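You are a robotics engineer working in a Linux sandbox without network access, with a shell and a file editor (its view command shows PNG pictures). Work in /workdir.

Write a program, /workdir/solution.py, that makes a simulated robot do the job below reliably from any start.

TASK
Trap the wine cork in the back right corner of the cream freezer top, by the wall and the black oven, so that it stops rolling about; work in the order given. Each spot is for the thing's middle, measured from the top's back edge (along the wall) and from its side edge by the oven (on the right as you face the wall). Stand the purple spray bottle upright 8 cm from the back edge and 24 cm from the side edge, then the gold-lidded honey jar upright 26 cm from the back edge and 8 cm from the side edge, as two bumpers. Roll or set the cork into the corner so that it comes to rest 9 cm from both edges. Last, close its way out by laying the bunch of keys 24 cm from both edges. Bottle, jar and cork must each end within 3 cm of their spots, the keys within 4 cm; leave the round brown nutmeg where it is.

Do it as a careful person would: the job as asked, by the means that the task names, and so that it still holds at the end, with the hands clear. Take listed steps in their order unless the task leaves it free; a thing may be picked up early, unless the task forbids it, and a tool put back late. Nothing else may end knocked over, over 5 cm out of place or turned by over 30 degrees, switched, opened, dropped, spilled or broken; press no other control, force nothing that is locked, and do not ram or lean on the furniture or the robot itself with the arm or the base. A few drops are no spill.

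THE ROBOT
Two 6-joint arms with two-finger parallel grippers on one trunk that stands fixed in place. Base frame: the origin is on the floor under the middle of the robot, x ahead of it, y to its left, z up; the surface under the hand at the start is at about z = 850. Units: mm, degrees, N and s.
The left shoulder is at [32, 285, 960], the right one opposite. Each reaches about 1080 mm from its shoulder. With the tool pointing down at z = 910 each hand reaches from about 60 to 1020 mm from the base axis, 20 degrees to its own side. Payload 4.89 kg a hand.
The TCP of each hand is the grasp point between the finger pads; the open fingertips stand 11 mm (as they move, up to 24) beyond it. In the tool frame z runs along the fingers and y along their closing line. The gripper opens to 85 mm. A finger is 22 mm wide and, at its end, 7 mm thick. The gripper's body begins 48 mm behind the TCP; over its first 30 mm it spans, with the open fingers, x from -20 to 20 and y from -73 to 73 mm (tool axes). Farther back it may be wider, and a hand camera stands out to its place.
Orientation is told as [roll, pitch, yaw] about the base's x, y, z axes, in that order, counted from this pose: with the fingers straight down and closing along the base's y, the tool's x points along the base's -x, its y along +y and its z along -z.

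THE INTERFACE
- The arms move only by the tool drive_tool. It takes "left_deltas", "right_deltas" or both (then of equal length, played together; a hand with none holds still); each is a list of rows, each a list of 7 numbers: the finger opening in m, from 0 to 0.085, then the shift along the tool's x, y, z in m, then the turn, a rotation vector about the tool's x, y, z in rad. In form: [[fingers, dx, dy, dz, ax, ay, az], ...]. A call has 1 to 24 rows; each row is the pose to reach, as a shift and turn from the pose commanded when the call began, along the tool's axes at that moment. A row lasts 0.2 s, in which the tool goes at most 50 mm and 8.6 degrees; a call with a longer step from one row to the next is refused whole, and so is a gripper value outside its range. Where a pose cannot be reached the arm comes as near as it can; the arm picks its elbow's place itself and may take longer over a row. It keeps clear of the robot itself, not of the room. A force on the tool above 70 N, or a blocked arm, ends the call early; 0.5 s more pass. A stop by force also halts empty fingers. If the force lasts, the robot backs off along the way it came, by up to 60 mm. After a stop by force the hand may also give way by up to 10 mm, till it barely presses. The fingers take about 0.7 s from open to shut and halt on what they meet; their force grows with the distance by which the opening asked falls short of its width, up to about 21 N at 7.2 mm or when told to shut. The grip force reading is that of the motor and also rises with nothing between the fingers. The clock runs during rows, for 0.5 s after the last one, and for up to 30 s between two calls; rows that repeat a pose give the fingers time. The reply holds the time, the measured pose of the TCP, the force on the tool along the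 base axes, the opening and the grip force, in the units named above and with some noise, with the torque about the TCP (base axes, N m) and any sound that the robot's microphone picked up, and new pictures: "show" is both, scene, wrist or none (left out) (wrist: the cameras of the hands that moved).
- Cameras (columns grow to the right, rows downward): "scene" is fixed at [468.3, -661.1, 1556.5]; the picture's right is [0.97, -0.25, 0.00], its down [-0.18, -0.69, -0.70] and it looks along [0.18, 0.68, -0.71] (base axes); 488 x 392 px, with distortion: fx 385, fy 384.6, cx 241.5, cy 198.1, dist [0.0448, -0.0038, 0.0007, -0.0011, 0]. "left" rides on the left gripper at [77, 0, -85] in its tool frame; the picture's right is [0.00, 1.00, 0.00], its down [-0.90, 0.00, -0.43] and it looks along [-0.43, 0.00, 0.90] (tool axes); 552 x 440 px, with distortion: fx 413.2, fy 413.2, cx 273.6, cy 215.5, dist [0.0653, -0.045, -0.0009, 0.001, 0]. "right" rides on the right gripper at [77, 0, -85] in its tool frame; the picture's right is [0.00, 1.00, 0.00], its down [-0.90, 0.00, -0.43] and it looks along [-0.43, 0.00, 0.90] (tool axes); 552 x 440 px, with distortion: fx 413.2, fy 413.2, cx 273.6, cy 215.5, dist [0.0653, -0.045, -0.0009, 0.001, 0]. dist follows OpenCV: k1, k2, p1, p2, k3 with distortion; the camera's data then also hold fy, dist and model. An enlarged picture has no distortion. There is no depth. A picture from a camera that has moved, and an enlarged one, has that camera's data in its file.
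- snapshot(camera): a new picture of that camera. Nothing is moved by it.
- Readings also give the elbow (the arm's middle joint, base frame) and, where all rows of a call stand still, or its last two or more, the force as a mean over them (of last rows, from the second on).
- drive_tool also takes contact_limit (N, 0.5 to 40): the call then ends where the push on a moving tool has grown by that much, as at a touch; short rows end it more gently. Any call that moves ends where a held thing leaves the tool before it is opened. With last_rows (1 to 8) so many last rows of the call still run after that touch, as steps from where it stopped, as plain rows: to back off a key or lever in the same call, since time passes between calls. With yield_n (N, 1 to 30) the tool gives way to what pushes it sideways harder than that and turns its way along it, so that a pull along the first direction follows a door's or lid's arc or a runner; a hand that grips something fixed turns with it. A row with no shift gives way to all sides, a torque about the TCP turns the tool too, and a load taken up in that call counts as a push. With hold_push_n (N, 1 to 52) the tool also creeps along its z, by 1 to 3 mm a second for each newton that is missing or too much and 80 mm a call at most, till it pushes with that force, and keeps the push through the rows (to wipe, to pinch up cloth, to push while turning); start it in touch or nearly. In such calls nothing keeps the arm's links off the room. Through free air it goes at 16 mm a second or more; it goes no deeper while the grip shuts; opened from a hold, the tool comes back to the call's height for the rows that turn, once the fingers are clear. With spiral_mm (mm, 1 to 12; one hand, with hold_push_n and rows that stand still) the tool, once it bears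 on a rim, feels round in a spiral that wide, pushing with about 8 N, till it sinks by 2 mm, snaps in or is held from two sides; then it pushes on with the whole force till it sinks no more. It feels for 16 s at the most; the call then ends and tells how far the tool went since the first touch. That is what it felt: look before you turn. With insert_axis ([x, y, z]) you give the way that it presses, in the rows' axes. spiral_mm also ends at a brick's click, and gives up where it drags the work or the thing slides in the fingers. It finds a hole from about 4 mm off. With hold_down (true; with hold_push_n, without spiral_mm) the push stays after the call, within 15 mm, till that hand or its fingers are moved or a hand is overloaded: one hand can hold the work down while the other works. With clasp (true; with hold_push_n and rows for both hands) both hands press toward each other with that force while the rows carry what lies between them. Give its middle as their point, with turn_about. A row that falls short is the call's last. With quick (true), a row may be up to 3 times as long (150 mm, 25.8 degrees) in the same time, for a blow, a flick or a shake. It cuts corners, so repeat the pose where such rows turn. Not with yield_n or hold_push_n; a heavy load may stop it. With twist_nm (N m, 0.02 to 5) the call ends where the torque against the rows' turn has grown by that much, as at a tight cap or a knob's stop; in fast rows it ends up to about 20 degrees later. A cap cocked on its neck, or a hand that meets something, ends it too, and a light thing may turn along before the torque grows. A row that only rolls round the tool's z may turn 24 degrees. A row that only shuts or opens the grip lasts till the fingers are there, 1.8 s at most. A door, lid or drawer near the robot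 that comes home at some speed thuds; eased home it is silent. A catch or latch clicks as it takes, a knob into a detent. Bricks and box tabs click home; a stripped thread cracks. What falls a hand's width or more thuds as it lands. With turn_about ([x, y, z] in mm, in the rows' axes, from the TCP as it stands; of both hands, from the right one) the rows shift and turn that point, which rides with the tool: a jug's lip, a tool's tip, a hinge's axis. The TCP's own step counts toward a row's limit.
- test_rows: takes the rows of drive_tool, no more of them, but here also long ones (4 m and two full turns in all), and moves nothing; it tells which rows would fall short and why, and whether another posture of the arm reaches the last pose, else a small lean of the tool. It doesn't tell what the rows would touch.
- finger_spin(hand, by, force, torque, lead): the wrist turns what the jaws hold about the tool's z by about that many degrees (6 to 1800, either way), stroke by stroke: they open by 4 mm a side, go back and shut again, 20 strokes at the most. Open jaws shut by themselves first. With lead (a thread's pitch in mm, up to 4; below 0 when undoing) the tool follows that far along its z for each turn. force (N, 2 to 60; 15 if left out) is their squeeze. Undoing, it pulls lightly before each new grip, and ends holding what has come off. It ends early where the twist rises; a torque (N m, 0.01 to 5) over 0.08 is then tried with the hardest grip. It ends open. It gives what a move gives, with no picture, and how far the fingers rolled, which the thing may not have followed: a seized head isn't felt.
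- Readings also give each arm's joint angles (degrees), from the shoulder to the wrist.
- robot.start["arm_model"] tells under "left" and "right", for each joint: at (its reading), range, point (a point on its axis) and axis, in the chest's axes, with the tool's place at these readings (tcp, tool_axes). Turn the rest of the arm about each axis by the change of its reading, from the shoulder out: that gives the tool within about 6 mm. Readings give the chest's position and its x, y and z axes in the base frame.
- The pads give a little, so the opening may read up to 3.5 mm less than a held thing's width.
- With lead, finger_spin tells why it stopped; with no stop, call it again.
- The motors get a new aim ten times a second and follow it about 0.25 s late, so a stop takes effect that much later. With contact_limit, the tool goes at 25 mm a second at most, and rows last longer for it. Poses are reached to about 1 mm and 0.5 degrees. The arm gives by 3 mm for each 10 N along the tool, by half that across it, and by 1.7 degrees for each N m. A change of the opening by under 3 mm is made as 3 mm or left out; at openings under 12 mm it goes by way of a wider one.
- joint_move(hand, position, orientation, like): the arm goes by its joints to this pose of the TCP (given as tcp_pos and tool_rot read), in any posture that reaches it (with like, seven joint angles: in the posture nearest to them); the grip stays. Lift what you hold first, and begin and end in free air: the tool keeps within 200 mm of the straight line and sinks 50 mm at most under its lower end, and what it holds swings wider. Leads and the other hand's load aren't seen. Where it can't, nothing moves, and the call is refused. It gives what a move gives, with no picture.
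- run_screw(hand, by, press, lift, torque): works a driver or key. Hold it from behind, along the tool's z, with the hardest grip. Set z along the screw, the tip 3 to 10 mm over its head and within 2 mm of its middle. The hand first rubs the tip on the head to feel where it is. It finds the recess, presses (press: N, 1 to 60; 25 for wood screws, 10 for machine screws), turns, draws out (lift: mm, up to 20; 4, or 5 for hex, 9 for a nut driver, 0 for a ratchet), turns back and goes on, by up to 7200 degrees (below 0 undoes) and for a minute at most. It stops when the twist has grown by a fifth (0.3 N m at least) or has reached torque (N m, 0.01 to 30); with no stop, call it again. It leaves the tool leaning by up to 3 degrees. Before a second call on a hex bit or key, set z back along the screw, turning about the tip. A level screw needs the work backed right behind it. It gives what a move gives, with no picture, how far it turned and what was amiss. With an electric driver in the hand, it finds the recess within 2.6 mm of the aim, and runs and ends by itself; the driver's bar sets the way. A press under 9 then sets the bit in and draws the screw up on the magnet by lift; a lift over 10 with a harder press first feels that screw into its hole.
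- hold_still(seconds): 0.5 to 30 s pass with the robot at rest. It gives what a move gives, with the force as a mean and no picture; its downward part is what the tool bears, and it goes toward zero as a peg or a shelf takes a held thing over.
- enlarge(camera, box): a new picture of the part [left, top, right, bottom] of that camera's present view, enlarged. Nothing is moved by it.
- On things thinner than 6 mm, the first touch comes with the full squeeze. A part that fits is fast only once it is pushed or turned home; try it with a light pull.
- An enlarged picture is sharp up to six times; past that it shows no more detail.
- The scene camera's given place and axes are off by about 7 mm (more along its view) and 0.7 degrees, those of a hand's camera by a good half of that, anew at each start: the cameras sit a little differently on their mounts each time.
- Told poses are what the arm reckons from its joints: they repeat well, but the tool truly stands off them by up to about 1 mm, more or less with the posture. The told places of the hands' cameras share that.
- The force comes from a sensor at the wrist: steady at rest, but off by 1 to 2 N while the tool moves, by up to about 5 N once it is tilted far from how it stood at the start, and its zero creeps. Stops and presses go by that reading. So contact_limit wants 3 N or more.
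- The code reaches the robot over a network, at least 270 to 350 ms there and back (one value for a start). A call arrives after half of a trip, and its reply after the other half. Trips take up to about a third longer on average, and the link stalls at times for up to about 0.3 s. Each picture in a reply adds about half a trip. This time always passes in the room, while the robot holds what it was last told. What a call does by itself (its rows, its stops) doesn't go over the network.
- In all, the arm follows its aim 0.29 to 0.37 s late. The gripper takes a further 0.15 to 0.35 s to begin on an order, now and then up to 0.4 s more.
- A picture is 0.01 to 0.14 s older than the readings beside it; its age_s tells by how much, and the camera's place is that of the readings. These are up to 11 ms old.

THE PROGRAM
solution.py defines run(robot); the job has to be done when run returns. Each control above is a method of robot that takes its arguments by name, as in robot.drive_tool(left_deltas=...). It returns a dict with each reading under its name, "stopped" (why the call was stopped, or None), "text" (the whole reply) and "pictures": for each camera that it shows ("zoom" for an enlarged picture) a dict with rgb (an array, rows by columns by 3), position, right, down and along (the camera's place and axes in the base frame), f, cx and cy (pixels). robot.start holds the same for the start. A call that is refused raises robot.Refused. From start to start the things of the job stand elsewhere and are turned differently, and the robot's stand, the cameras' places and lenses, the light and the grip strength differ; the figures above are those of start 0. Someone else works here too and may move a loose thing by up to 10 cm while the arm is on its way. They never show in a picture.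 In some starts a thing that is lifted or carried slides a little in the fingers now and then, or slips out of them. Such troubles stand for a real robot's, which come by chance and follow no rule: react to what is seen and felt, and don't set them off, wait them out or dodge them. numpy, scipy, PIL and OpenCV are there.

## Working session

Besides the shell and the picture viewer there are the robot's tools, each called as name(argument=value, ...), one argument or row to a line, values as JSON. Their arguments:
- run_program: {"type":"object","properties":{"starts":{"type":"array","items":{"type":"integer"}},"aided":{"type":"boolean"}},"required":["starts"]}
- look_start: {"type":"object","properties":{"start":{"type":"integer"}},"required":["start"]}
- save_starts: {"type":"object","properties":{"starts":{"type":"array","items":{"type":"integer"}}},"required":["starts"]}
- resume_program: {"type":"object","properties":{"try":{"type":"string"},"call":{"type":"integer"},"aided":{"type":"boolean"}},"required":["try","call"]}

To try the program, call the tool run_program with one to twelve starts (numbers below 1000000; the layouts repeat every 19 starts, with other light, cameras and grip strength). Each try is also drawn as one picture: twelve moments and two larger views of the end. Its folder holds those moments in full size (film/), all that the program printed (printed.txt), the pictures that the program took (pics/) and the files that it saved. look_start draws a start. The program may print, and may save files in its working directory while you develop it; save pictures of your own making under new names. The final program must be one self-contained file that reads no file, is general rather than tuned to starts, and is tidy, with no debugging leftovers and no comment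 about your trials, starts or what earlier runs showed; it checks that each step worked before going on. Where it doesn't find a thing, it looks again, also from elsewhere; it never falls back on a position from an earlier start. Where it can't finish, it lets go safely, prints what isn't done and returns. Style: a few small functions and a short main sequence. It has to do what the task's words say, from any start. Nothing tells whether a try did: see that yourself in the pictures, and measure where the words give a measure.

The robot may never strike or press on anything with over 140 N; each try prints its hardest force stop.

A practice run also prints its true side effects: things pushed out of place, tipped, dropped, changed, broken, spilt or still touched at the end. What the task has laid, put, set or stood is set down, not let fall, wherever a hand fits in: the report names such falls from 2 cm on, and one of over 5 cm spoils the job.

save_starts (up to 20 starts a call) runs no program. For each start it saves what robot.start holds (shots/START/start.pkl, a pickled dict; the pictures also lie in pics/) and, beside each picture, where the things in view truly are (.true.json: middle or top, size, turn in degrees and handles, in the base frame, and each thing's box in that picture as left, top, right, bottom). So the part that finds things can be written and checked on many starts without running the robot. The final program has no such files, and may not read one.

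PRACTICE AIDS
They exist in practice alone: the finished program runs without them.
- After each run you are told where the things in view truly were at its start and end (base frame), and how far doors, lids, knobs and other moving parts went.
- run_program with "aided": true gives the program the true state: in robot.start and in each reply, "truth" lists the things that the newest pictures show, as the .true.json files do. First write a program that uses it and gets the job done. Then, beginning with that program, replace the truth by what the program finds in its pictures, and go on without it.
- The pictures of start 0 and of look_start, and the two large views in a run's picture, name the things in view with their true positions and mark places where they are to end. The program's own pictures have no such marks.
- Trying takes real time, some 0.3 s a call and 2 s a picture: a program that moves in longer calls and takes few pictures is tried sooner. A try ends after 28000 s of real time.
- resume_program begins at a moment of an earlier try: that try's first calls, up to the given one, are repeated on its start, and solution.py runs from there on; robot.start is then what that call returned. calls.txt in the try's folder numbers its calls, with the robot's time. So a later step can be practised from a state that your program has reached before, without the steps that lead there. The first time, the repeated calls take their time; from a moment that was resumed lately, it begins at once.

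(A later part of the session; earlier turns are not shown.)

run_program(
  starts=[100,101,102,103,104,105,106,107,108,109,110,111],
)

```text
start 100: the program ran to its end; ended at 394 s after 135 calls; force stops 0; side effects: none; picture: runs/012_start100/film.png
truly, at the start (base frame, mm): spray bottle middle [973.0, -13.0, 943.0], turned -97.0 degrees; freezer top top [732.0, -39.0, 850.0], turned -135.0 degrees; honey jar middle [585.0, -112.0, 900.0], turned -118.0 degrees; cork middle [643.0, 64.0, 860.0], turned -138.0 degrees; key bunch middle [774.0, 171.0, 856.0], turned -82.0 degrees; seventh door key middle [745.0, 137.0, 851.0], turned to 0.0 degrees (shut -14.0, open 14.0); eighth door key middle [748.0, 131.0, 855.0], turned to 0.0 degrees (shut -14.0, open 14.0); fifth door key middle [778.0, 114.0, 855.0], turned to 0.0 degrees (shut -14.0, open 14.0); sixth door key middle [789.0, 117.0, 858.0], turned to 0.0 degrees (shut -14.0, open 14.0); fourth door key middle [784.0, 115.0, 851.0], turned to 0.0 degrees (shut -14.0, open 14.0); nutmeg middle [786.0, -233.0, 858.0], turned -135.0 degrees; third door key middle [807.0, 157.0, 858.0], turned to -0.0 degrees (shut -14.0, open 14.0); second door key middle [811.0, 142.0, 855.0], turned to -0.0 degrees (shut -14.0, open 14.0); first door key middle [810.0, 152.0, 851.0], turned to 0.0 degrees (shut -14.0, open 14.0)
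truly, at the end (base frame, mm): spray bottle middle [913.0, 90.0, 943.0], turned -125.0 degrees; freezer top top [732.0, -39.0, 850.0], turned -135.0 degrees; honey jar middle [899.0, -152.0, 900.0], turned -119.0 degrees; cork middle [1009.0, -27.0, 860.0], turned -166.0 degrees; key bunch middle [793.0, -12.0, 856.0], turned -75.0 degrees
truly, parts that move: seventh door key turns from -14 (shut) to 14 (open) degrees: 0 at the start, -0.1 to 0 on the way, -0.1 at the end; eighth door key turns from -14 (shut) to 14 (open) degrees: 0 at the start, 0 to 0 on the way, 0 at the end; fifth door key turns from -14 (shut) to 14 (open) degrees: 0 at the start, 0 to 0 on the way, 0 at the end; sixth door key turns from -14 (shut) to 14 (open) degrees: 0 at the start, 0 to 0 on the way, -0 at the end; fourth door key turns from -14 (shut) to 14 (open) degrees: 0 at the start, -0.4 to 0 on the way, -0.3 at the end; third door key turns from -14 (shut) to 14 (open) degrees: -0 at the start, -0 to -0 on the way, 0 at the end; second door key turns from -14 (shut) to 14 (open) degrees: -0 at the start, -0 to -0 on the way, 0 at the end; first door key turns from -14 (shut) to 14 (open) degrees: 0 at the start, -0.1 to 0 on the way, -0.1 at the end
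Looking again: the jar is no longer where it was.

start 101: the program ran to its end; ended at 412 s after 143 calls; force stops 0; side effects: none; picture: runs/012_start101/film.png
truly, at the start (base frame, mm): spray bottle middle [810.0, -214.0, 943.0], turned -56.0 degrees; freezer top top [661.0, -39.0, 850.0], turned -135.0 degrees; honey jar middle [482.0, 20.0, 900.0], turned -55.0 degrees; cork middle [693.0, -105.0, 860.0], turned -164.0 degrees; key bunch middle [647.0, 272.0, 856.0], turned -68.0 degrees; spray trigger middle [794.0, -190.0, 991.0], turned to -0.0 degrees (shut 0.0, open 20.0); eighth door key middle [632.0, 227.0, 855.0], turned to 0.0 degrees (shut -14.0, open 14.0); seventh door key middle [628.0, 232.0, 851.0], turned to 0.0 degrees (shut -14.0, open 14.0); fifth door key middle [665.0, 218.0, 855.0], turned to 0.0 degrees (shut -14.0, open 14.0); sixth door key middle [675.0, 223.0, 858.0], turned to 0.0 degrees (shut -14.0, open 14.0); fourth door key middle [671.0, 220.0, 851.0], turned to 0.0 degrees (shut -14.0, open 14.0); third door key middle [682.0, 267.0, 858.0], turned to -0.0 degrees (shut -14.0, open 14.0); nutmeg middle [621.0, -327.0, 858.0], turned -135.0 degrees; second door key middle [690.0, 253.0, 855.0], turned to -0.0 degrees (shut -14.0, open 14.0); first door key middle [687.0, 262.0, 851.0], turned to 0.0 degrees (shut -14.0, open 14.0)
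truly, at the end (base frame, mm): spray bottle middle [840.0, 88.0, 943.0], turned -15.0 degrees; freezer top top [661.0, -39.0, 850.0], turned -135.0 degrees; honey jar middle [827.0, -154.0, 900.0], turned -58.0 degrees; cork middle [938.0, -29.0, 860.0], turned -155.0 degrees; key bunch middle [713.0, -19.0, 856.0], turned -70.0 degrees; nutmeg middle [621.0, -327.0, 858.0], turned -135.0 degrees
truly, parts that move: spray trigger turns from 0 (shut) to 20 (open) degrees: -0 at the start, -0 to -0 on the way, -0 at the end; eighth door key turns from -14 (shut) to 14 (open) degrees: 0 at the start, -0.2 to 0 on the way, -0.2 at the end; seventh door key turns from -14 (shut) to 14 (open) degrees: 0 at the start, -0.1 to 0.6 on the way, 0.6 at the end; fifth door key turns from -14 (shut) to 14 (open) degrees: 0 at the start, -0.4 to 0 on the way, -0.4 at the end; sixth door key turns from -14 (shut) to 14 (open) degrees: 0 at the start, 0 to 0.8 on the way, 0.8 at the end; fourth door key turns from -14 (shut) to 14 (open) degrees: 0 at the start, -0.6 to 0 on the way, -0.2 at the end; third door key turns from -14 (shut) to 14 (open) degrees: -0 at the start, -0.3 to -0 on the way, -0.3 at the end; second door key turns from -14 (shut) to 14 (open) degrees: -0 at the start, -0 to 0.1 on the way, 0.1 at the end
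Looking again: the bottle is not properly in the fingers.
Looking again: the right arm stopped: stopped in row 3 (right hand): the held thing left the tool; the commanded pose is now the measured one.

start 102: the program ran to its end; ended at 420 s after 141 calls; force stops 0; side effects: none; picture: runs/012_start102/film.png
truly, at the start (base frame, mm): spray bottle middle [989.0, -10.0, 943.0], turned 9.0 degrees; freezer top top [661.0, -39.0, 850.0], turned -135.0 degrees; honey jar middle [407.0, -54.0, 900.0], turned -16.0 degrees; cork middle [653.0, -139.0, 860.0], turned -53.0 degrees; key bunch middle [585.0, 174.0, 856.0], turned -107.0 degrees; nutmeg middle [632.0, -315.0, 858.0], turned -135.0 degrees; eighth door key middle [544.0, 149.0, 855.0], turned to 0.0 degrees (shut -14.0, open 14.0); seventh door key middle [544.0, 156.0, 851.0], turned to 0.0 degrees (shut -14.0, open 14.0); third door key middle [609.0, 148.0, 858.0], turned to -0.0 degrees (shut -14.0, open 14.0); fifth door key middle [564.0, 121.0, 855.0], turned to 0.0 degrees (shut -14.0, open 14.0); sixth door key middle [575.0, 119.0, 858.0], turned to 0.0 degrees (shut -14.0, open 14.0); fourth door key middle [570.0, 119.0, 851.0], turned to 0.0 degrees (shut -14.0, open 14.0); second door key middle [606.0, 133.0, 855.0], turned to -0.0 degrees (shut -14.0, open 14.0); first door key middle [609.0, 141.0, 851.0], turned to 0.0 degrees (shut -14.0, open 14.0)
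truly, at the end (base frame, mm): spray bottle middle [837.0, 87.0, 943.0], turned 5.0 degrees; freezer top top [661.0, -39.0, 850.0], turned -135.0 degrees; honey jar middle [826.0, -155.0, 900.0], turned -16.0 degrees; cork middle [937.0, -29.0, 860.0], turned 25.0 degrees; key bunch middle [732.0, -16.0, 856.0], turned -115.0 degrees; nutmeg middle [632.0, -315.0, 858.0], turned -135.0 degrees
truly, parts that move: eighth door key turns from -14 (shut) to 14 (open) degrees: 0 at the start, -0.8 to 0.3 on the way, -0.8 at the end; seventh door key turns from -14 (shut) to 14 (open) degrees: 0 at the start, -0.1 to 13.9 on the way, 13.6 at the end; third door key turns from -14 (shut) to 14 (open) degrees: -0 at the start, -1.7 to -0 on the way, -1.7 at the end; fifth door key turns from -14 (shut) to 14 (open) degrees: 0 at the start, -3.9 to 0 on the way, -3.9 at the end; sixth door key turns from -14 (shut) to 14 (open) degrees: 0 at the start, -0.1 to 7.2 on the way, 6.9 at the end; fourth door key turns from -14 (shut) to 14 (open) degrees: 0 at the start, -0.7 to 4.7 on the way, 4 at the end; second door key turns from -14 (shut) to 14 (open) degrees: -0 at the start, -0.5 to 0.7 on the way, 0.4 at the end; first door key turns from -14 (shut) to 14 (open) degrees: 0 at the start, 0 to 14 on the way, 13.7 at the end
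Looking again: the left arm stopped: stopped in row 3 (left hand): the held thing left the tool; the commanded pose is now the measured one.

start 103: the program ran to its end; ended at 361 s after 129 calls; force stops 0; side effects: none; picture: runs/012_start103/film.png
truly, at the start (base frame, mm): spray bottle middle [847.0, -57.0, 943.0], turned 113.0 degrees; freezer top top [661.0, -39.0, 850.0], turned -135.0 degrees; honey jar middle [617.0, -127.0, 900.0], turned 1.0 degrees; cork middle [537.0, -39.0, 860.0], turned -42.0 degrees; key bunch middle [507.0, 122.0, 856.0], turned -94.0 degrees; nutmeg middle [643.0, -305.0, 858.0], turned -135.0 degrees; third door key middle [537.0, 102.0, 858.0], turned to -0.0 degrees (shut -14.0, open 14.0); first door key middle [539.0, 95.0, 851.0], turned to 0.0 degrees (shut -14.0, open 14.0); second door key middle [537.0, 86.0, 855.0], turned to -0.0 degrees (shut -14.0, open 14.0); eighth door key middle [474.0, 88.0, 855.0], turned to 0.0 degrees (shut -14.0, open 14.0); seventh door key middle [472.0, 94.0, 851.0], turned to 0.0 degrees (shut -14.0, open 14.0); sixth door key middle [511.0, 65.0, 858.0], turned to 0.0 degrees (shut -14.0, open 14.0); fifth door key middle [499.0, 65.0, 855.0], turned to 0.0 degrees (shut -14.0, open 14.0); fourth door key middle [506.0, 64.0, 851.0], turned to 0.0 degrees (shut -14.0, open 14.0); spray trigger middle [858.0, -84.0, 991.0], turned to -0.0 degrees (shut 0.0, open 20.0)
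truly, at the end (base frame, mm): spray bottle middle [839.0, 88.0, 943.0], turned 166.0 degrees; freezer top top [661.0, -39.0, 850.0], turned -135.0 degrees; honey jar middle [828.0, -155.0, 900.0], turned -1.0 degrees; cork middle [941.0, -26.0, 860.0], turned -145.0 degrees; key bunch middle [730.0, -14.0, 856.0], turned -95.0 degrees; nutmeg middle [643.0, -305.0, 858.0], turned -135.0 degrees
truly, parts that move: third door key turns from -14 (shut) to 14 (open) degrees: -0 at the start, -0 to -0 on the way, 0 at the end; first door key turns from -14 (shut) to 14 (open) degrees: 0 at the start, -0.2 to 0 on the way, -0.1 at the end; second door key turns from -14 (shut) to 14 (open) degrees: -0 at the start, -0 to -0 on the way, 0 at the end; eighth door key turns from -14 (shut) to 14 (open) degrees: 0 at the start, 0 to 0 on the way, 0 at the end; seventh door key turns from -14 (shut) to 14 (open) degrees: 0 at the start, -0.1 to 0 on the way, -0.1 at the end; sixth door key turns from -14 (shut) to 14 (open) degrees: 0 at the start, 0 to 0 on the way, 0 at the end; fifth door key turns from -14 (shut) to 14 (open) degrees: 0 at the start, 0 to 0 on the way, 0 at the end; fourth door key turns from -14 (shut) to 14 (open) degrees: 0 at the start, 0 to 0 on the way, -0 at the end
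Looking again: the cork is not properly in the fingers.

start 104: the program ran to its end; ended at 355 s after 125 calls; force stops 0; side effects: none; picture: runs/012_start104/film.png
truly, at the start (base frame, mm): spray bottle middle [796.0, -97.0, 943.0], turned -49.0 degrees; freezer top top [661.0, -109.0, 850.0], turned -135.0 degrees; honey jar middle [392.0, -114.0, 900.0], turned -67.0 degrees; cork middle [596.0, -182.0, 860.0], turned -135.0 degrees; key bunch middle [642.0, 128.0, 856.0], turned -94.0 degrees; nutmeg middle [616.0, -403.0, 858.0], turned -135.0 degrees; eighth door key middle [608.0, 94.0, 855.0], turned to 0.0 degrees (shut -14.0, open 14.0); seventh door key middle [606.0, 100.0, 851.0], turned to 0.0 degrees (shut -14.0, open 14.0); spray trigger middle [777.0, -75.0, 991.0], turned to -0.0 degrees (shut 0.0, open 20.0); fifth door key middle [633.0, 71.0, 855.0], turned to 0.0 degrees (shut -14.0, open 14.0); third door key middle [671.0, 107.0, 858.0], turned to -0.0 degrees (shut -14.0, open 14.0); sixth door key middle [645.0, 71.0, 858.0], turned to 0.0 degrees (shut -14.0, open 14.0); fourth door key middle [640.0, 70.0, 851.0], turned to 0.0 degrees (shut -14.0, open 14.0); second door key middle [671.0, 91.0, 855.0], turned to -0.0 degrees (shut -14.0, open 14.0); first door key middle [673.0, 101.0, 851.0], turned to 0.0 degrees (shut -14.0, open 14.0)
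truly, at the end (base frame, mm): spray bottle middle [834.0, 16.0, 943.0], turned -15.0 degrees; freezer top top [661.0, -109.0, 850.0], turned -135.0 degrees; honey jar middle [825.0, -225.0, 900.0], turned -69.0 degrees; cork middle [936.0, -99.0, 860.0], turned -155.0 degrees; key bunch middle [726.0, -82.0, 856.0], turned -95.0 degrees; nutmeg middle [616.0, -403.0, 858.0], turned -135.0 degrees
truly, parts that move: eighth door key turns from -14 (shut) to 14 (open) degrees: 0 at the start, 0 to 0 on the way, -0 at the end; seventh door key turns from -14 (shut) to 14 (open) degrees: 0 at the start, -0.2 to 0 on the way, -0.2 at the end; spray trigger turns from 0 (shut) to 20 (open) degrees: -0 at the start, -0 to -0 on the way, -0 at the end; fifth door key turns from -14 (shut) to 14 (open) degrees: 0 at the start, -0.1 to 0 on the way, -0.1 at the end; third door key turns from -14 (shut) to 14 (open) degrees: -0 at the start, -0 to -0 on the way, -0 at the end; sixth door key turns from -14 (shut) to 14 (open) degrees: 0 at the start, -0.1 to 0 on the way, -0.1 at the end; fourth door key turns from -14 (shut) to 14 (open) degrees: 0 at the start, -0.3 to 0 on the way, -0.3 at the end; second door key turns from -14 (shut) to 14 (open) degrees: -0 at the start, -0.1 to -0 on the way, -0.1 at the end
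Looking again: the right arm stopped: stopped in row 4 (right hand): the force on the tool changed by as much as was asked; the commanded pose now lies on the row's line, as far along as the tool got.

start 105: the program ran to its end; ended at 458 s after 159 calls; force stops 0; side effects: none; picture: runs/012_start105/film.png
truly, at the start (base frame, mm): spray bottle middle [843.0, -184.0, 943.0], turned -119.0 degrees; freezer top top [732.0, -39.0, 850.0], turned -135.0 degrees; honey jar middle [557.0, 81.0, 900.0], turned 31.0 degrees; cork middle [660.0, -249.0, 860.0], turned -42.0 degrees; key bunch middle [623.0, 191.0, 856.0], turned -90.0 degrees; eighth door key middle [592.0, 155.0, 855.0], turned to 0.0 degrees (shut -14.0, open 14.0); seventh door key middle [590.0, 162.0, 851.0], turned to 0.0 degrees (shut -14.0, open 14.0); fifth door key middle [619.0, 134.0, 855.0], turned to 0.0 degrees (shut -14.0, open 14.0); sixth door key middle [630.0, 135.0, 858.0], turned to 0.0 degrees (shut -14.0, open 14.0); fourth door key middle [626.0, 134.0, 851.0], turned to 0.0 degrees (shut -14.0, open 14.0); third door key middle [654.0, 173.0, 858.0], turned to -0.0 degrees (shut -14.0, open 14.0); second door key middle [655.0, 158.0, 855.0], turned to -0.0 degrees (shut -14.0, open 14.0); first door key middle [656.0, 167.0, 851.0], turned to 0.0 degrees (shut -14.0, open 14.0); nutmeg middle [724.0, -294.0, 858.0], turned -135.0 degrees
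truly, at the end (base frame, mm): spray bottle middle [918.0, 89.0, 943.0], turned -125.0 degrees; freezer top top [732.0, -39.0, 850.0], turned -135.0 degrees; honey jar middle [903.0, -156.0, 900.0], turned 24.0 degrees; cork middle [1011.0, -28.0, 860.0], turned 15.0 degrees; key bunch middle [802.0, -11.0, 856.0], turned -85.0 degrees
truly, parts that move: eighth door key turns from -14 (shut) to 14 (open) degrees: 0 at the start, 0 to 0 on the way, -0 at the end; seventh door key turns from -14 (shut) to 14 (open) degrees: 0 at the start, -0.4 to 0 on the way, -0.4 at the end; fifth door key turns from -14 (shut) to 14 (open) degrees: 0 at the start, 0 to 0 on the way, -0 at the end; sixth door key turns from -14 (shut) to 14 (open) degrees: 0 at the start, 0 to 0 on the way, -0 at the end; fourth door key turns from -14 (shut) to 14 (open) degrees: 0 at the start, -0.4 to 0 on the way, -0.4 at the end; third door key turns from -14 (shut) to 14 (open) degrees: -0 at the start, -0 to -0 on the way, 0 at the end; second door key turns from -14 (shut) to 14 (open) degrees: -0 at the start, -0 to -0 on the way, -0 at the end; first door key turns from -14 (shut) to 14 (open) degrees: 0 at the start, -0.3 to 0 on the way, -0.3 at the end
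Looking again: the right arm stopped: stopped in row 16 (right hand): the force on the tool changed by as much as was asked; the commanded pose now lies on the row's line, as far along as the tool got.
Looking again: the right arm stopped: stopped in row 7 (right hand): the force on the tool changed by as much as was asked; the commanded pose now lies on the row's line, as far along as the tool got.

start 106: the program ran to its end; ended at 393 s after 135 calls; force stops 0; side effects: none; picture: runs/012_start106/film.png
truly, at the start (base frame, mm): spray bottle middle [857.0, -74.0, 943.0], turned 75.0 degrees; freezer top top [732.0, -39.0, 850.0], turned -135.0 degrees; honey jar middle [482.0, 52.0, 900.0], turned 74.0 degrees; cork middle [750.0, 60.0, 860.0], turned 178.0 degrees; key bunch middle [684.0, 195.0, 856.0], turned -72.0 degrees; eighth door key middle [666.0, 151.0, 855.0], turned to 0.0 degrees (shut -14.0, open 14.0); seventh door key middle [662.0, 157.0, 851.0], turned to 0.0 degrees (shut -14.0, open 14.0); fifth door key middle [698.0, 139.0, 855.0], turned to 0.0 degrees (shut -14.0, open 14.0); third door key middle [719.0, 187.0, 858.0], turned to -0.0 degrees (shut -14.0, open 14.0); sixth door key middle [708.0, 144.0, 858.0], turned to 0.0 degrees (shut -14.0, open 14.0); fourth door key middle [704.0, 141.0, 851.0], turned to 0.0 degrees (shut -14.0, open 14.0); second door key middle [725.0, 173.0, 855.0], turned to -0.0 degrees (shut -14.0, open 14.0); first door key middle [723.0, 182.0, 851.0], turned to 0.0 degrees (shut -14.0, open 14.0); nutmeg middle [799.0, -220.0, 858.0], turned -135.0 degrees; spray trigger middle [850.0, -102.0, 991.0], turned to -0.0 degrees (shut 0.0, open 20.0)
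truly, at the end (base frame, mm): spray bottle middle [906.0, 83.0, 943.0], turned 35.0 degrees; freezer top top [732.0, -39.0, 850.0], turned -135.0 degrees; honey jar middle [894.0, -154.0, 900.0], turned 76.0 degrees; key bunch middle [789.0, -15.0, 856.0], turned -65.0 degrees
truly, parts that move: eighth door key turns from -14 (shut) to 14 (open) degrees: 0 at the start, 0 to 0 on the way, 0 at the end; seventh door key turns from -14 (shut) to 14 (open) degrees: 0 at the start, -0.2 to 0 on the way, -0.2 at the end; fifth door key turns from -14 (shut) to 14 (open) degrees: 0 at the start, 0 to 0 on the way, -0 at the end; third door key turns from -14 (shut) to 14 (open) degrees: -0 at the start, -0 to -0 on the way, -0 at the end; sixth door key turns from -14 (shut) to 14 (open) degrees: 0 at the start, 0 to 0 on the way, -0 at the end; fourth door key turns from -14 (shut) to 14 (open) degrees: 0 at the start, -0.3 to 0 on the way, -0.3 at the end; second door key turns from -14 (shut) to 14 (open) degrees: -0 at the start, -0 to -0 on the way, 0 at the end; first door key turns from -14 (shut) to 14 (open) degrees: 0 at the start, -0.2 to 0.1 on the way, 0 at the end
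Looking again: the jar is no longer where it was.

start 107: the program ran to its end; ended at 408 s after 137 calls; force stops 0; side effects: none; picture: runs/012_start107/film.png
truly, at the start (base frame, mm): spray bottle middle [658.0, -125.0, 943.0], turned 148.0 degrees; freezer top top [661.0, -39.0, 850.0], turned -135.0 degrees; honey jar middle [465.0, -37.0, 900.0], turned 30.0 degrees; cork middle [400.0, -141.0, 860.0], turned -84.0 degrees; key bunch middle [681.0, 184.0, 856.0], turned -82.0 degrees; spray trigger middle [683.0, -141.0, 991.0], turned to -0.0 degrees (shut 0.0, open 20.0); third door key middle [713.0, 170.0, 858.0], turned to -0.0 degrees (shut -14.0, open 14.0); first door key middle [717.0, 164.0, 851.0], turned to 0.0 degrees (shut -14.0, open 14.0); second door key middle [717.0, 155.0, 855.0], turned to -0.0 degrees (shut -14.0, open 14.0); eighth door key middle [654.0, 144.0, 855.0], turned to 0.0 degrees (shut -14.0, open 14.0); seventh door key middle [652.0, 150.0, 851.0], turned to 0.0 degrees (shut -14.0, open 14.0); sixth door key middle [695.0, 129.0, 858.0], turned to 0.0 degrees (shut -14.0, open 14.0); fifth door key middle [684.0, 127.0, 855.0], turned to 0.0 degrees (shut -14.0, open 14.0); fourth door key middle [691.0, 127.0, 851.0], turned to 0.0 degrees (shut -14.0, open 14.0); nutmeg middle [620.0, -328.0, 858.0], turned -135.0 degrees
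truly, at the end (base frame, mm): spray bottle middle [836.0, 87.0, 943.0], turned -165.0 degrees; freezer top top [661.0, -39.0, 850.0], turned -135.0 degrees; honey jar middle [825.0, -155.0, 900.0], turned 30.0 degrees; cork middle [938.0, -27.0, 860.0], turned -155.0 degrees; key bunch middle [726.0, -16.0, 856.0], turned -106.0 degrees; nutmeg middle [620.0, -328.0, 858.0], turned -135.0 degrees
truly, parts that move: spray trigger turns from 0 (shut) to 20 (open) degrees: -0 at the start, -0 to -0 on the way, -0 at the end; third door key turns from -14 (shut) to 14 (open) degrees: -0 at the start, -3.1 to -0 on the way, -3.1 at the end; first door key turns from -14 (shut) to 14 (open) degrees: 0 at the start, 0 to 14 on the way, 13.8 at the end; second door key turns from -14 (shut) to 14 (open) degrees: -0 at the start, -0 to 7.5 on the way, 7.4 at the end; eighth door key turns from -14 (shut) to 14 (open) degrees: 0 at the start, -1.5 to 0.2 on the way, -1.5 at the end; seventh door key turns from -14 (shut) to 14 (open) degrees: 0 at the start, 0 to 8.7 on the way, 8.2 at the end; sixth door key turns from -14 (shut) to 14 (open) degrees: 0 at the start, 0 to 2.3 on the way, 2.2 at the end; fifth door key turns from -14 (shut) to 14 (open) degrees: 0 at the start, -1.2 to 0.2 on the way, -1.2 at the end
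Looking again: the left arm stopped: stopped in row 3 (left hand): the held thing left the tool; the commanded pose is now the measured one.

start 108: the program ran to its end; ended at 349 s after 118 calls; force stops 0; side effects: none; picture: runs/012_start108/film.png
truly, at the start (base frame, mm): spray bottle middle [677.0, -49.0, 943.0], turned -2.0 degrees; freezer top top [661.0, -39.0, 850.0], turned -135.0 degrees; honey jar middle [502.0, -81.0, 900.0], turned -3.0 degrees; cork middle [532.0, 45.0, 860.0], turned 131.0 degrees; key bunch middle [576.0, 197.0, 856.0], turned -76.0 degrees; spray trigger middle [648.0, -48.0, 991.0], turned to -0.0 degrees (shut 0.0, open 20.0); nutmeg middle [626.0, -230.0, 858.0], turned -135.0 degrees; third door key middle [610.0, 186.0, 858.0], turned to -0.0 degrees (shut -14.0, open 14.0); first door key middle [614.0, 181.0, 851.0], turned to 0.0 degrees (shut -14.0, open 14.0); second door key middle [615.0, 172.0, 855.0], turned to -0.0 degrees (shut -14.0, open 14.0); sixth door key middle [596.0, 144.0, 858.0], turned to 0.0 degrees (shut -14.0, open 14.0); eighth door key middle [554.0, 154.0, 855.0], turned to 0.0 degrees (shut -14.0, open 14.0); seventh door key middle [550.0, 160.0, 851.0], turned to 0.0 degrees (shut -14.0, open 14.0); fifth door key middle [585.0, 140.0, 855.0], turned to 0.0 degrees (shut -14.0, open 14.0); fourth door key middle [592.0, 142.0, 851.0], turned to 0.0 degrees (shut -14.0, open 14.0)
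truly, at the end (base frame, mm): spray bottle middle [836.0, 85.0, 943.0], turned 5.0 degrees; freezer top top [661.0, -39.0, 850.0], turned -135.0 degrees; honey jar middle [827.0, -156.0, 900.0], turned -4.0 degrees; cork middle [940.0, -29.0, 860.0], turned -165.0 degrees; key bunch middle [723.0, -13.0, 856.0], turned -75.0 degrees; nutmeg middle [626.0, -230.0, 858.0], turned -135.0 degrees
truly, parts that move: spray trigger turns from 0 (shut) to 20 (open) degrees: -0 at the start, -0 to -0 on the way, -0 at the end; third door key turns from -14 (shut) to 14 (open) degrees: -0 at the start, -0 to -0 on the way, -0 at the end; first door key turns from -14 (shut) to 14 (open) degrees: 0 at the start, -0.1 to 0 on the way, -0 at the end; second door key turns from -14 (shut) to 14 (open) degrees: -0 at the start, -0 to -0 on the way, -0 at the end; sixth door key turns from -14 (shut) to 14 (open) degrees: 0 at the start, 0 to 0 on the way, -0 at the end; eighth door key turns from -14 (shut) to 14 (open) degrees: 0 at the start, 0 to 0 on the way, -0 at the end; seventh door key turns from -14 (shut) to 14 (open) degrees: 0 at the start, -0.2 to 0 on the way, -0.2 at the end; fifth door key turns from -14 (shut) to 14 (open) degrees: 0 at the start, 0 to 0 on the way, -0 at the end

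start 109: the program ran to its end; ended at 384 s after 131 calls; force stops 0; side effects: none; picture: runs/012_start109/film.png
truly, at the start (base frame, mm): spray bottle middle [780.0, -128.0, 943.0], turned -72.0 degrees; freezer top top [697.0, -74.0, 850.0], turned -135.0 degrees; honey jar middle [589.0, -296.0, 900.0], turned -45.0 degrees; cork middle [534.0, -221.0, 860.0], turned 7.0 degrees; key bunch middle [581.0, 14.0, 856.0], turned -75.0 degrees; nutmeg middle [731.0, -335.0, 858.0], turned -135.0 degrees; third door key middle [615.0, 5.0, 858.0], turned to -0.0 degrees (shut -14.0, open 14.0); first door key middle [619.0, -1.0, 851.0], turned to 0.0 degrees (shut -14.0, open 14.0); eighth door key middle [560.0, -29.0, 855.0], turned to 0.0 degrees (shut -14.0, open 14.0); seventh door key middle [556.0, -23.0, 851.0], turned to 0.0 degrees (shut -14.0, open 14.0); second door key middle [621.0, -10.0, 855.0], turned to -0.0 degrees (shut -14.0, open 14.0); sixth door key middle [603.0, -38.0, 858.0], turned to 0.0 degrees (shut -14.0, open 14.0); fifth door key middle [592.0, -42.0, 855.0], turned to 0.0 degrees (shut -14.0, open 14.0); fourth door key middle [598.0, -40.0, 851.0], turned to 0.0 degrees (shut -14.0, open 14.0); spray trigger middle [771.0, -100.0, 991.0], turned to -0.0 degrees (shut 0.0, open 20.0); dishwasher power button middle [714.0, -576.0, 768.0], slid to -0.0 (shut 0.0, open 3.0)
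truly, at the end (base frame, mm): spray bottle middle [868.0, 50.0, 943.0], turned -5.0 degrees; freezer top top [697.0, -74.0, 850.0], turned -135.0 degrees; honey jar middle [864.0, -191.0, 900.0], turned -46.0 degrees; cork middle [976.0, -62.0, 860.0], turned 25.0 degrees; key bunch middle [759.0, -50.0, 856.0], turned -75.0 degrees
truly, parts that move: third door key turns from -14 (shut) to 14 (open) degrees: -0 at the start, -0 to -0 on the way, -0 at the end; first door key turns from -14 (shut) to 14 (open) degrees: 0 at the start, -0.1 to 0 on the way, -0.1 at the end; eighth door key turns from -14 (shut) to 14 (open) degrees: 0 at the start, 0 to 0 on the way, -0 at the end; seventh door key turns from -14 (shut) to 14 (open) degrees: 0 at the start, -0.5 to 0 on the way, -0.5 at the end; second door key turns from -14 (shut) to 14 (open) degrees: -0 at the start, -0 to -0 on the way, -0 at the end; sixth door key turns from -14 (shut) to 14 (open) degrees: 0 at the start, 0 to 0 on the way, -0 at the end; fifth door key turns from -14 (shut) to 14 (open) degrees: 0 at the start, 0 to 0 on the way, -0 at the end; fourth door key turns from -14 (shut) to 14 (open) degrees: 0 at the start, -0.7 to 0 on the way, -0.7 at the end
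Looking again: the left arm stopped: stopped in row 11 (left hand): the force on the tool changed by as much as was asked; the commanded pose now lies on the row's line, as far along as the tool got.

start 110: the program ran to its end; ended at 364 s after 132 calls; force stops 0; side effects: none; picture: runs/012_start110/film.png
truly, at the start (base frame, mm): spray bottle middle [940.0, -61.0, 943.0], turned -53.0 degrees; freezer top top [661.0, -39.0, 850.0], turned -135.0 degrees; honey jar middle [394.0, 15.0, 900.0], turned 35.0 degrees; cork middle [679.0, -10.0, 860.0], turned 90.0 degrees; key bunch middle [524.0, 164.0, 856.0], turned -70.0 degrees; third door key middle [559.0, 158.0, 858.0], turned to -0.0 degrees (shut -14.0, open 14.0); first door key middle [564.0, 153.0, 851.0], turned to 0.0 degrees (shut -14.0, open 14.0); second door key middle [566.0, 144.0, 855.0], turned to -0.0 degrees (shut -14.0, open 14.0); sixth door key middle [550.0, 114.0, 858.0], turned to 0.0 degrees (shut -14.0, open 14.0); fourth door key middle [546.0, 111.0, 851.0], turned to 0.0 degrees (shut -14.0, open 14.0); fifth door key middle [540.0, 109.0, 855.0], turned to 0.0 degrees (shut -14.0, open 14.0); eighth door key middle [507.0, 120.0, 855.0], turned to 0.0 degrees (shut -14.0, open 14.0); seventh door key middle [503.0, 125.0, 851.0], turned to 0.0 degrees (shut -14.0, open 14.0); nutmeg middle [700.0, -303.0, 858.0], turned -135.0 degrees
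truly, at the end (base frame, mm): spray bottle middle [836.0, 88.0, 943.0], turned -25.0 degrees; freezer top top [661.0, -39.0, 850.0], turned -135.0 degrees; honey jar middle [823.0, -157.0, 900.0], turned 34.0 degrees; cork middle [934.0, -32.0, 860.0], turned 25.0 degrees; key bunch middle [721.0, -17.0, 856.0], turned -65.0 degrees
truly, parts that move: third door key turns from -14 (shut) to 14 (open) degrees: -0 at the start, -0 to -0 on the way, 0 at the end; first door key turns from -14 (shut) to 14 (open) degrees: 0 at the start, -0.1 to 0 on the way, -0.1 at the end; second door key turns from -14 (shut) to 14 (open) degrees: -0 at the start, -0 to -0 on the way, -0 at the end; sixth door key turns from -14 (shut) to 14 (open) degrees: 0 at the start, 0 to 0 on the way, -0 at the end; fourth door key turns from -14 (shut) to 14 (open) degrees: 0 at the start, -0.5 to 0 on the way, -0.5 at the end; fifth door key turns from -14 (shut) to 14 (open) degrees: 0 at the start, 0 to 0 on the way, -0 at the end; eighth door key turns from -14 (shut) to 14 (open) degrees: 0 at the start, 0 to 0 on the way, -0 at the end; seventh door key turns from -14 (shut) to 14 (open) degrees: 0 at the start, 0 to 0 on the way, -0 at the end
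Looking again: the left arm stopped: stopped in row 6 (left hand): the force on the tool changed by as much as was asked; the commanded pose now lies on the row's line, as far along as the tool got.

start 111: the program ran to its end; ended at 423 s after 154 calls; force stops 0; side effects: none; picture: runs/012_start111/film.png
truly, at the start (base frame, mm): spray bottle middle [976.0, -23.0, 943.0], turned -147.0 degrees; freezer top top [697.0, -3.0, 850.0], turned -135.0 degrees; honey jar middle [559.0, -149.0, 900.0], turned 147.0 degrees; cork middle [708.0, -163.0, 860.0], turned 178.0 degrees; key bunch middle [722.0, 212.0, 856.0], turned -105.0 degrees; eighth door key middle [683.0, 185.0, 855.0], turned to 0.0 degrees (shut -14.0, open 14.0); seventh door key middle [683.0, 192.0, 851.0], turned to 0.0 degrees (shut -14.0, open 14.0); fifth door key middle [703.0, 158.0, 855.0], turned to 0.0 degrees (shut -14.0, open 14.0); nutmeg middle [736.0, -268.0, 858.0], turned -135.0 degrees; sixth door key middle [715.0, 156.0, 858.0], turned to 0.0 degrees (shut -14.0, open 14.0); fourth door key middle [710.0, 156.0, 851.0], turned to 0.0 degrees (shut -14.0, open 14.0); third door key middle [747.0, 186.0, 858.0], turned to -0.0 degrees (shut -14.0, open 14.0); second door key middle [745.0, 171.0, 855.0], turned to -0.0 degrees (shut -14.0, open 14.0); first door key middle [748.0, 179.0, 851.0], turned to 0.0 degrees (shut -14.0, open 14.0); dishwasher power button middle [714.0, -505.0, 768.0], slid to -0.0 (shut 0.0, open 3.0)
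truly, at the end (base frame, mm): spray bottle middle [890.0, 125.0, 943.0], turned -155.0 degrees; freezer top top [697.0, -3.0, 850.0], turned -135.0 degrees; honey jar middle [874.0, -117.0, 900.0], turned 151.0 degrees; cork middle [984.0, 10.0, 860.0], turned -165.0 degrees; key bunch middle [771.0, 23.0, 856.0], turned -105.0 degrees
truly, parts that move: eighth door key turns from -14 (shut) to 14 (open) degrees: 0 at the start, -0.2 to 0 on the way, -0.2 at the end; seventh door key turns from -14 (shut) to 14 (open) degrees: 0 at the start, -0.1 to 0 on the way, -0.1 at the end; fifth door key turns from -14 (shut) to 14 (open) degrees: 0 at the start, -0.2 to 0 on the way, -0.2 at the end; sixth door key turns from -14 (shut) to 14 (open) degrees: 0 at the start, -0.3 to 0 on the way, -0.3 at the end; fourth door key turns from -14 (shut) to 14 (open) degrees: 0 at the start, -0.2 to 0 on the way, -0.2 at the end; third door key turns from -14 (shut) to 14 (open) degrees: -0 at the start, -0.1 to -0 on the way, -0.1 at the end; second door key turns from -14 (shut) to 14 (open) degrees: -0 at the start, -0.2 to -0 on the way, -0.2 at the end; first door key turns from -14 (shut) to 14 (open) degrees: 0 at the start, -0.2 to 0 on the way, -0.2 at the end
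Looking again: the right arm stopped: stopped in row 7 (right hand): the force on the tool changed by as much as was asked; the commanded pose now lies on the row's line, as far along as the tool got.
Looking again: the right arm stopped: stopped in row 4 (right hand): the held thing left the tool; the commanded pose is now the measured one.
```

View /workdir/runs/012_start106/film.png

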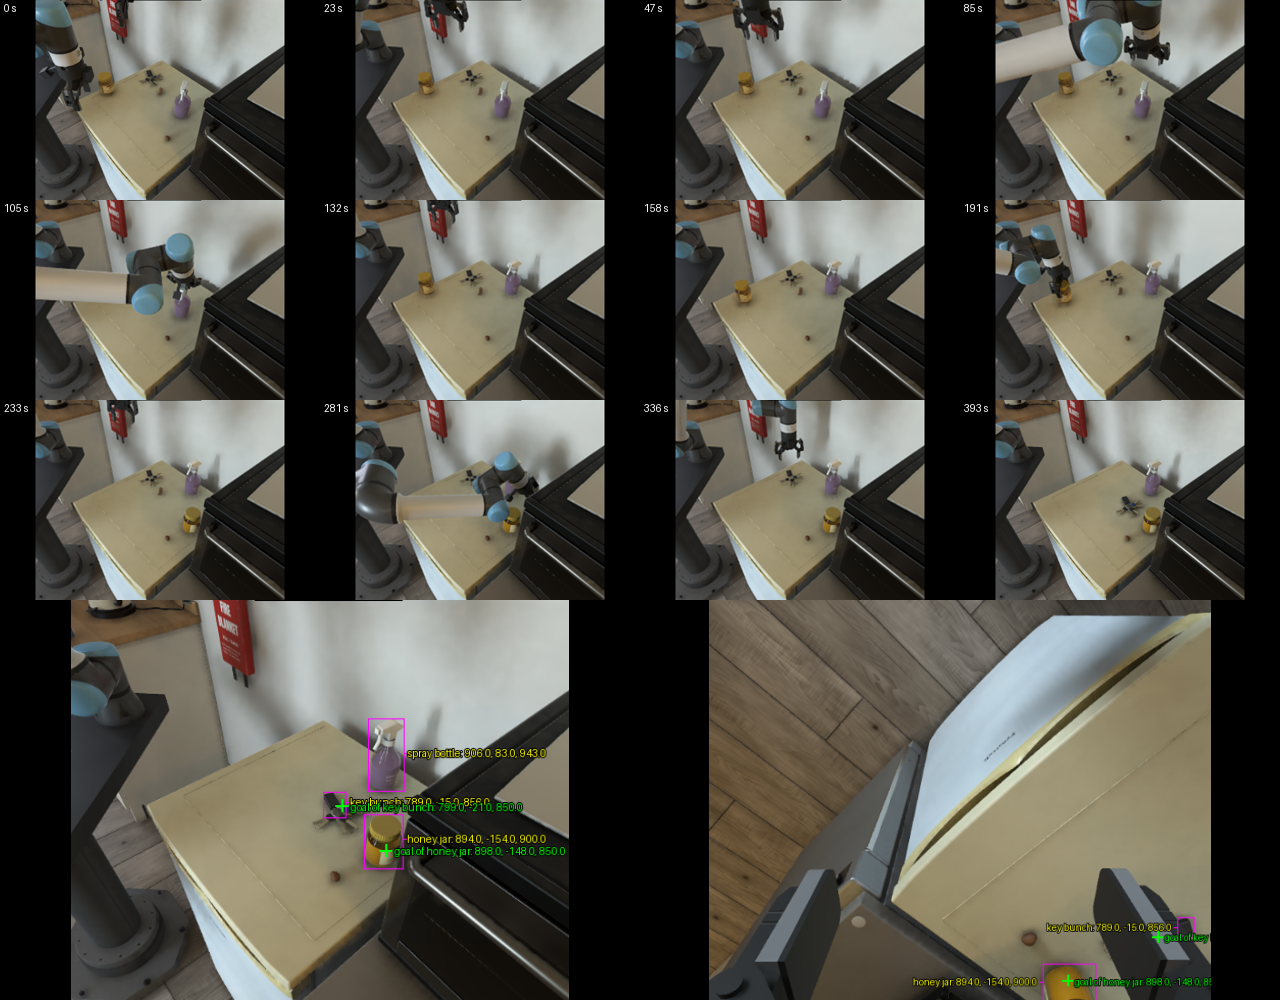

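```bash
cd /workdir/runs; grep "^OFF\|^plan" 012_start106/log.txt | tail -8; for s in 101 103 105 111 102 107; do echo "=== $s"; grep -B7 "TROUBLE" 012_start$s/log.txt | grep -v "^    \(bottle\|jar\|keys\|cork\|nutmeg\) " | sed 's/T \[[^]]*\]//' | cut -c1-150; done
```

```text
OFF jar 3.6
OFF cork 3.9
OFF keys 229.9
plan keys left cost 14 grip 0 [682. 208. 876. -71.   0.] [782.   1. 876. -65.   0.] vias 0 of 80
OFF bottle 2.3
OFF jar 4.2
OFF cork 4.8
OFF keys 1.6
=== 101
    confirm bottle [ 0.1 -0.7] fit 0.72 share 0.92
right 9 [ 812.2 -217.5 1020.3  -57.1   19.7] w 70.3 ff 0.1 F [-0.3, 1.1, 0.3]  stop None t 99.3
right 4 [ 812.  -217.4 1020.4  -57.1   19.7] w 70.3 ff 0.1 F [-0.3, 0.9, 0.4]  stop None t 101.1
right 3 [ 811.9 -217.6 1020.4  -57.1   19.7] w 22.1 ff 38.8 F [0.1, 0.6, 1.1]  stop None t 103.5
right 3 [ 812.4 -218.7 1048.7  -56.6   20.2] w 22.8 ff 1.3 F [-0.2, 0.9, 0.3]  stop None t 105.2
right 3 [ 812.5 -218.6 1048.1  -56.5   20.2] w 70.3 ff 0.1 F [-0.7, 0.8, 0.1]  stop None t 107.8
right 8 [ 794.8 -193.4 1132.2  -56.5   20.2] w 70.3 ff 0.1 F [-0.6, 0.2, -0.1]  stop None t 110.5
TROUBLE the bottle is not properly in the fingers
--
right 13 [482.6  18.8 912.5  -5.    4.9] w 85.1 ff 0.0 F [-0.1, -0.1, 0.6]  stop None t 187.7
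right 4 [482.6  18.8 912.6  -4.9   4.9] w 85.1 ff 0.0 F [-0.2, -0.1, 0.4]  stop None t 189.5
right 3 [482.6  18.9 912.8  -4.9   4.9] w 71.6 ff 38.5 F [-0.6, 0.5, 0.3]  stop None t 191.7
right 3 [483.2  19.2 940.5  -4.7   5.2] w 61.7 ff 35.0 F [0.0, 0.0, 1.5]  stop stopped in row 3 (right hand): the held thing left the tool; the comman
right 14 [483.1  19.2 940.7  -4.7   5.2] w 61.1 ff 34.6 F [0.3, -0.6, 1.2]  stop stopped in row 3 (right hand): the force on the tool changed by as mu
right 3 [483.1  19.2 940.8  -4.7   5.2] w 85.1 ff 0.0 F [-0.1, -0.3, -0.3]  stop None t 197.0
right 8 [ 475.3   19.4 1030.    -4.7    4.9] w 85.1 ff 0.0 F [0.0, -0.1, -0.2]  stop None t 199.6
TROUBLE the right arm stopped: stopped in row 3 (right hand): the held thing left the tool; the commanded pose is now the measured one
=== 103
    confirm cork [ 0.8 -0.3] fit 0.90 share 1.00
right 8 [537.7 -37.  875.2 -40.7  15.3] w 66.0 ff 0.1 F [-0.7, -0.3, 0.0]  stop None t 200.7
right 4 [537.6 -37.  875.3 -40.7  15.3] w 66.0 ff 0.1 F [-0.8, -0.4, 0.2]  stop None t 202.5
right 3 [537.6 -37.  875.3 -40.7  15.3] w 42.2 ff 30.3 F [-1.0, -0.2, 0.0]  stop None t 205.3
right 3 [537.3 -37.4 903.8 -40.6  14.6] w 42.2 ff 0.4 F [-1.3, 0.0, -0.3]  stop None t 206.9
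right 3 [537.3 -37.5 903.8 -40.6  14.7] w 66.0 ff 0.1 F [-1.0, 0.0, -0.1]  stop None t 208.9
right 8 [519.6 -22.2 990.8 -40.6  14.7] w 66.0 ff 0.0 F [-0.5, -0.2, 0.5]  stop None t 211.4
TROUBLE the cork is not properly in the fingers
=== 105
right 3 [557.4  79.9 912.4   4.2   5.1] w 71.1 ff 29.9 F [-0.2, 0.3, -1.0]  stop None t 159.5
right 3 [556.8  80.3 939.6   4.2   5.1] w 71.1 ff 29.8 F [-0.5, 0.2, -6.2]  stop None t 161.0
right 4 [556.7  80.2 939.4   4.2   5.1] w 71.1 ff 30.1 F [-0.8, 0.4, -6.6]  stop None t 162.7
right 16 [726.8 -49.4 938.9  -2.8   4.6] w 70.8 ff 29.2 F [-0.8, 0.3, -6.5]  stop stopped in row 16 (right hand): the force on the tool changed by as 
right 13 [727.3 -49.5 918.2  -2.8   4.6] w 70.8 ff 29.4 F [0.0, 0.4, -5.3]  stop stopped in row 12 (right hand): the force on the tool changed by as m
right 3 [727.4 -49.5 918.2  -2.8   4.6] w 85.2 ff 0.2 F [-0.5, 1.0, -0.5]  stop None t 177.6
right 8 [ 719.7  -48.5 1008.1   -2.8    4.6] w 85.2 ff 0.2 F [-0.8, 0.0, -0.4]  stop None t 180.1
TROUBLE the right arm stopped: stopped in row 16 (right hand): the force on the tool changed by as much as was asked; the commanded pose now lies on t
--
right 4 [726.3 -50.1 911.9  -3.8   5.2] w 85.2 ff 0.1 F [-0.2, -0.2, 0.3]  stop None t 214.1
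right 3 [726.3 -49.9 912.1  -3.8   5.2] w 71.1 ff 30.3 F [-1.0, 0.6, 0.8]  stop None t 216.7
right 3 [726.1 -50.3 940.   -3.8   4.6] w 71.1 ff 29.4 F [-0.6, 0.2, -5.8]  stop None t 218.2
right 4 [726.2 -50.2 940.1  -3.8   4.6] w 71.1 ff 29.7 F [-0.6, 0.1, -5.8]  stop None t 220.0
right 17 [781.6 -83.1 940.   -4.3   5.1] w 71.1 ff 0.0 F [0.1, 0.5, -0.6]  stop stopped in row 7 (right hand): the force on the tool changed by as muc
right 3 [781.6 -83.5 940.3  -4.3   5.1] w 85.2 ff 0.1 F [0.0, 0.2, 0.2]  stop None t 225.7
right 8 [ 773.4  -82.9 1029.8   -4.4    5.1] w 85.2 ff 0.1 F [-0.1, -0.4, -0.4]  stop None t 228.3
TROUBLE the right arm stopped: stopped in row 7 (right hand): the force on the tool changed by as much as was asked; the commanded pose now lies on th
=== 111
right 3 [ 969.1  -29.4 1019.8   32.6   35. ] w 22.0 ff 25.7 F [0.5, -0.8, 0.8]  stop None t 103.1
right 3 [ 968.4  -29.9 1047.5   32.5   34.9] w 22.0 ff 26.2 F [1.0, -1.0, -1.6]  stop None t 104.6
right 4 [ 968.4  -29.7 1047.9   32.5   35. ] w 22.0 ff 25.9 F [0.7, -0.6, -1.7]  stop None t 106.4
right 15 [ 939.1   21.2 1048.8   30.1   35. ] w 22.0 ff 25.3 F [0.5, -0.3, -0.9]  stop stopped in row 7 (right hand): the force on the tool changed by
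right 14 [ 939.1   21.  1048.8   30.    35.1] w 22.0 ff 26.0 F [0.6, 0.0, -2.2]  stop stopped in row 3 (right hand): the force on the tool changed by 
right 3 [ 939.1   21.  1048.7   29.6   35.1] w 70.9 ff 0.1 F [0.4, -0.6, -0.2]  stop None t 113.6
right 8 [ 894.1   -4.5 1122.6   29.6   35.1] w 70.9 ff 0.1 F [1.1, -0.8, -0.2]  stop None t 116.1
TROUBLE the right arm stopped: stopped in row 7 (right hand): the force on the tool changed by as much as was asked; the commanded pose now lies on th
--
right 4 [ 699.9 -163.6  876.5   -4.4   29.9] w 66.4 ff 0.0 F [-0.6, -0.5, -0.8]  stop None t 256.0
right 3 [ 699.8 -163.6  876.7   -4.3   29.9] w 42.4 ff 25.3 F [-0.7, -1.0, -0.9]  stop None t 258.7
right 3 [ 699.7 -163.6  904.4   -4.3   29.9] w 42.4 ff 25.7 F [-0.2, -0.8, -1.3]  stop None t 260.3
right 16 [794.3  21.2 902.8  48.6  30. ] w 42.4 ff 25.8 F [0.4, -1.5, 0.2]  stop None t 269.5
right 16 [822.5  49.9 904.7  55.9  30. ] w 31.2 ff 0.3 F [0.3, -1.3, 0.4]  stop stopped in row 4 (right hand): the held thing left the tool; the comma
right 3 [822.3  50.  904.5  55.8  30.1] w 66.0 ff 0.1 F [0.0, -1.2, 1.4]  stop None t 274.4
right 8 [797.5  12.8 983.6  55.8  30.1] w 66.0 ff 0.0 F [0.4, -1.2, 0.4]  stop None t 276.9
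TROUBLE the right arm stopped: stopped in row 4 (right hand): the held thing left the tool; the commanded pose is now the measured one
=== 102
    confirm keys [-0.3  0.1] fit 0.81 share 0.98
left 7 [591.  191.  875.9  74.3   0. ] w 52.5 ff 0.0 F [-0.9, 0.2, 0.0]  stop None t 296.5
left 4 [590.9 191.  875.8  74.3   0. ] w 52.5 ff 0.0 F [-0.7, 0.3, 0.1]  stop None t 298.3
left 3 [590.9 191.  875.8  74.3  -0.1] w 28.0 ff 24.7 F [-0.7, 0.3, 0.2]  stop None t 300.5
left 3 [590.5 191.  903.1  74.3   0. ] w 0.0 ff 20.4 F [-0.6, -0.2, -0.6]  stop stopped in row 3 (left hand): the held thing left the tool; the comman
left 3 [590.4 191.  903.   74.3   0. ] w 52.5 ff 0.1 F [-0.5, -0.1, -0.8]  stop None t 304.7
left 8 [590.5 191.  993.4  74.3   0. ] w 52.5 ff 0.1 F [-0.5, -0.3, -0.5]  stop None t 307.2
TROUBLE the left arm stopped: stopped in row 3 (left hand): the held thing left the tool; the commanded pose is now the measured one
=== 107
    confirm keys [0.1 1.6] fit 0.76 share 0.88
left 7 [675.8 200.1 875.9 -81.7  -0.2] w 52.3 ff 0.1 F [0.7, 0.2, 0.0]  stop None t 298.5
left 4 [675.8 200.1 875.8 -81.7  -0.2] w 52.3 ff 0.1 F [0.9, 0.1, -0.2]  stop None t 300.2
left 3 [675.7 200.1 876.  -81.7  -0.2] w 28.1 ff 40.4 F [0.6, -0.1, 0.4]  stop None t 302.4
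left 3 [676.2 200.9 903.4 -82.2   0.2] w 0.0 ff 31.3 F [0.3, 0.2, -0.8]  stop stopped in row 3 (left hand): the held thing left the tool; the commande
left 3 [676.3 200.9 903.2 -82.2   0.2] w 52.1 ff 0.0 F [0.6, 0.4, -0.4]  stop None t 306.6
left 8 [676.1 201.  993.9 -82.2   0.2] w 52.1 ff 0.0 F [0.8, 0.2, -0.2]  stop None t 309.2
TROUBLE the left arm stopped: stopped in row 3 (left hand): the held thing left the tool; the commanded pose is now the measured one
```

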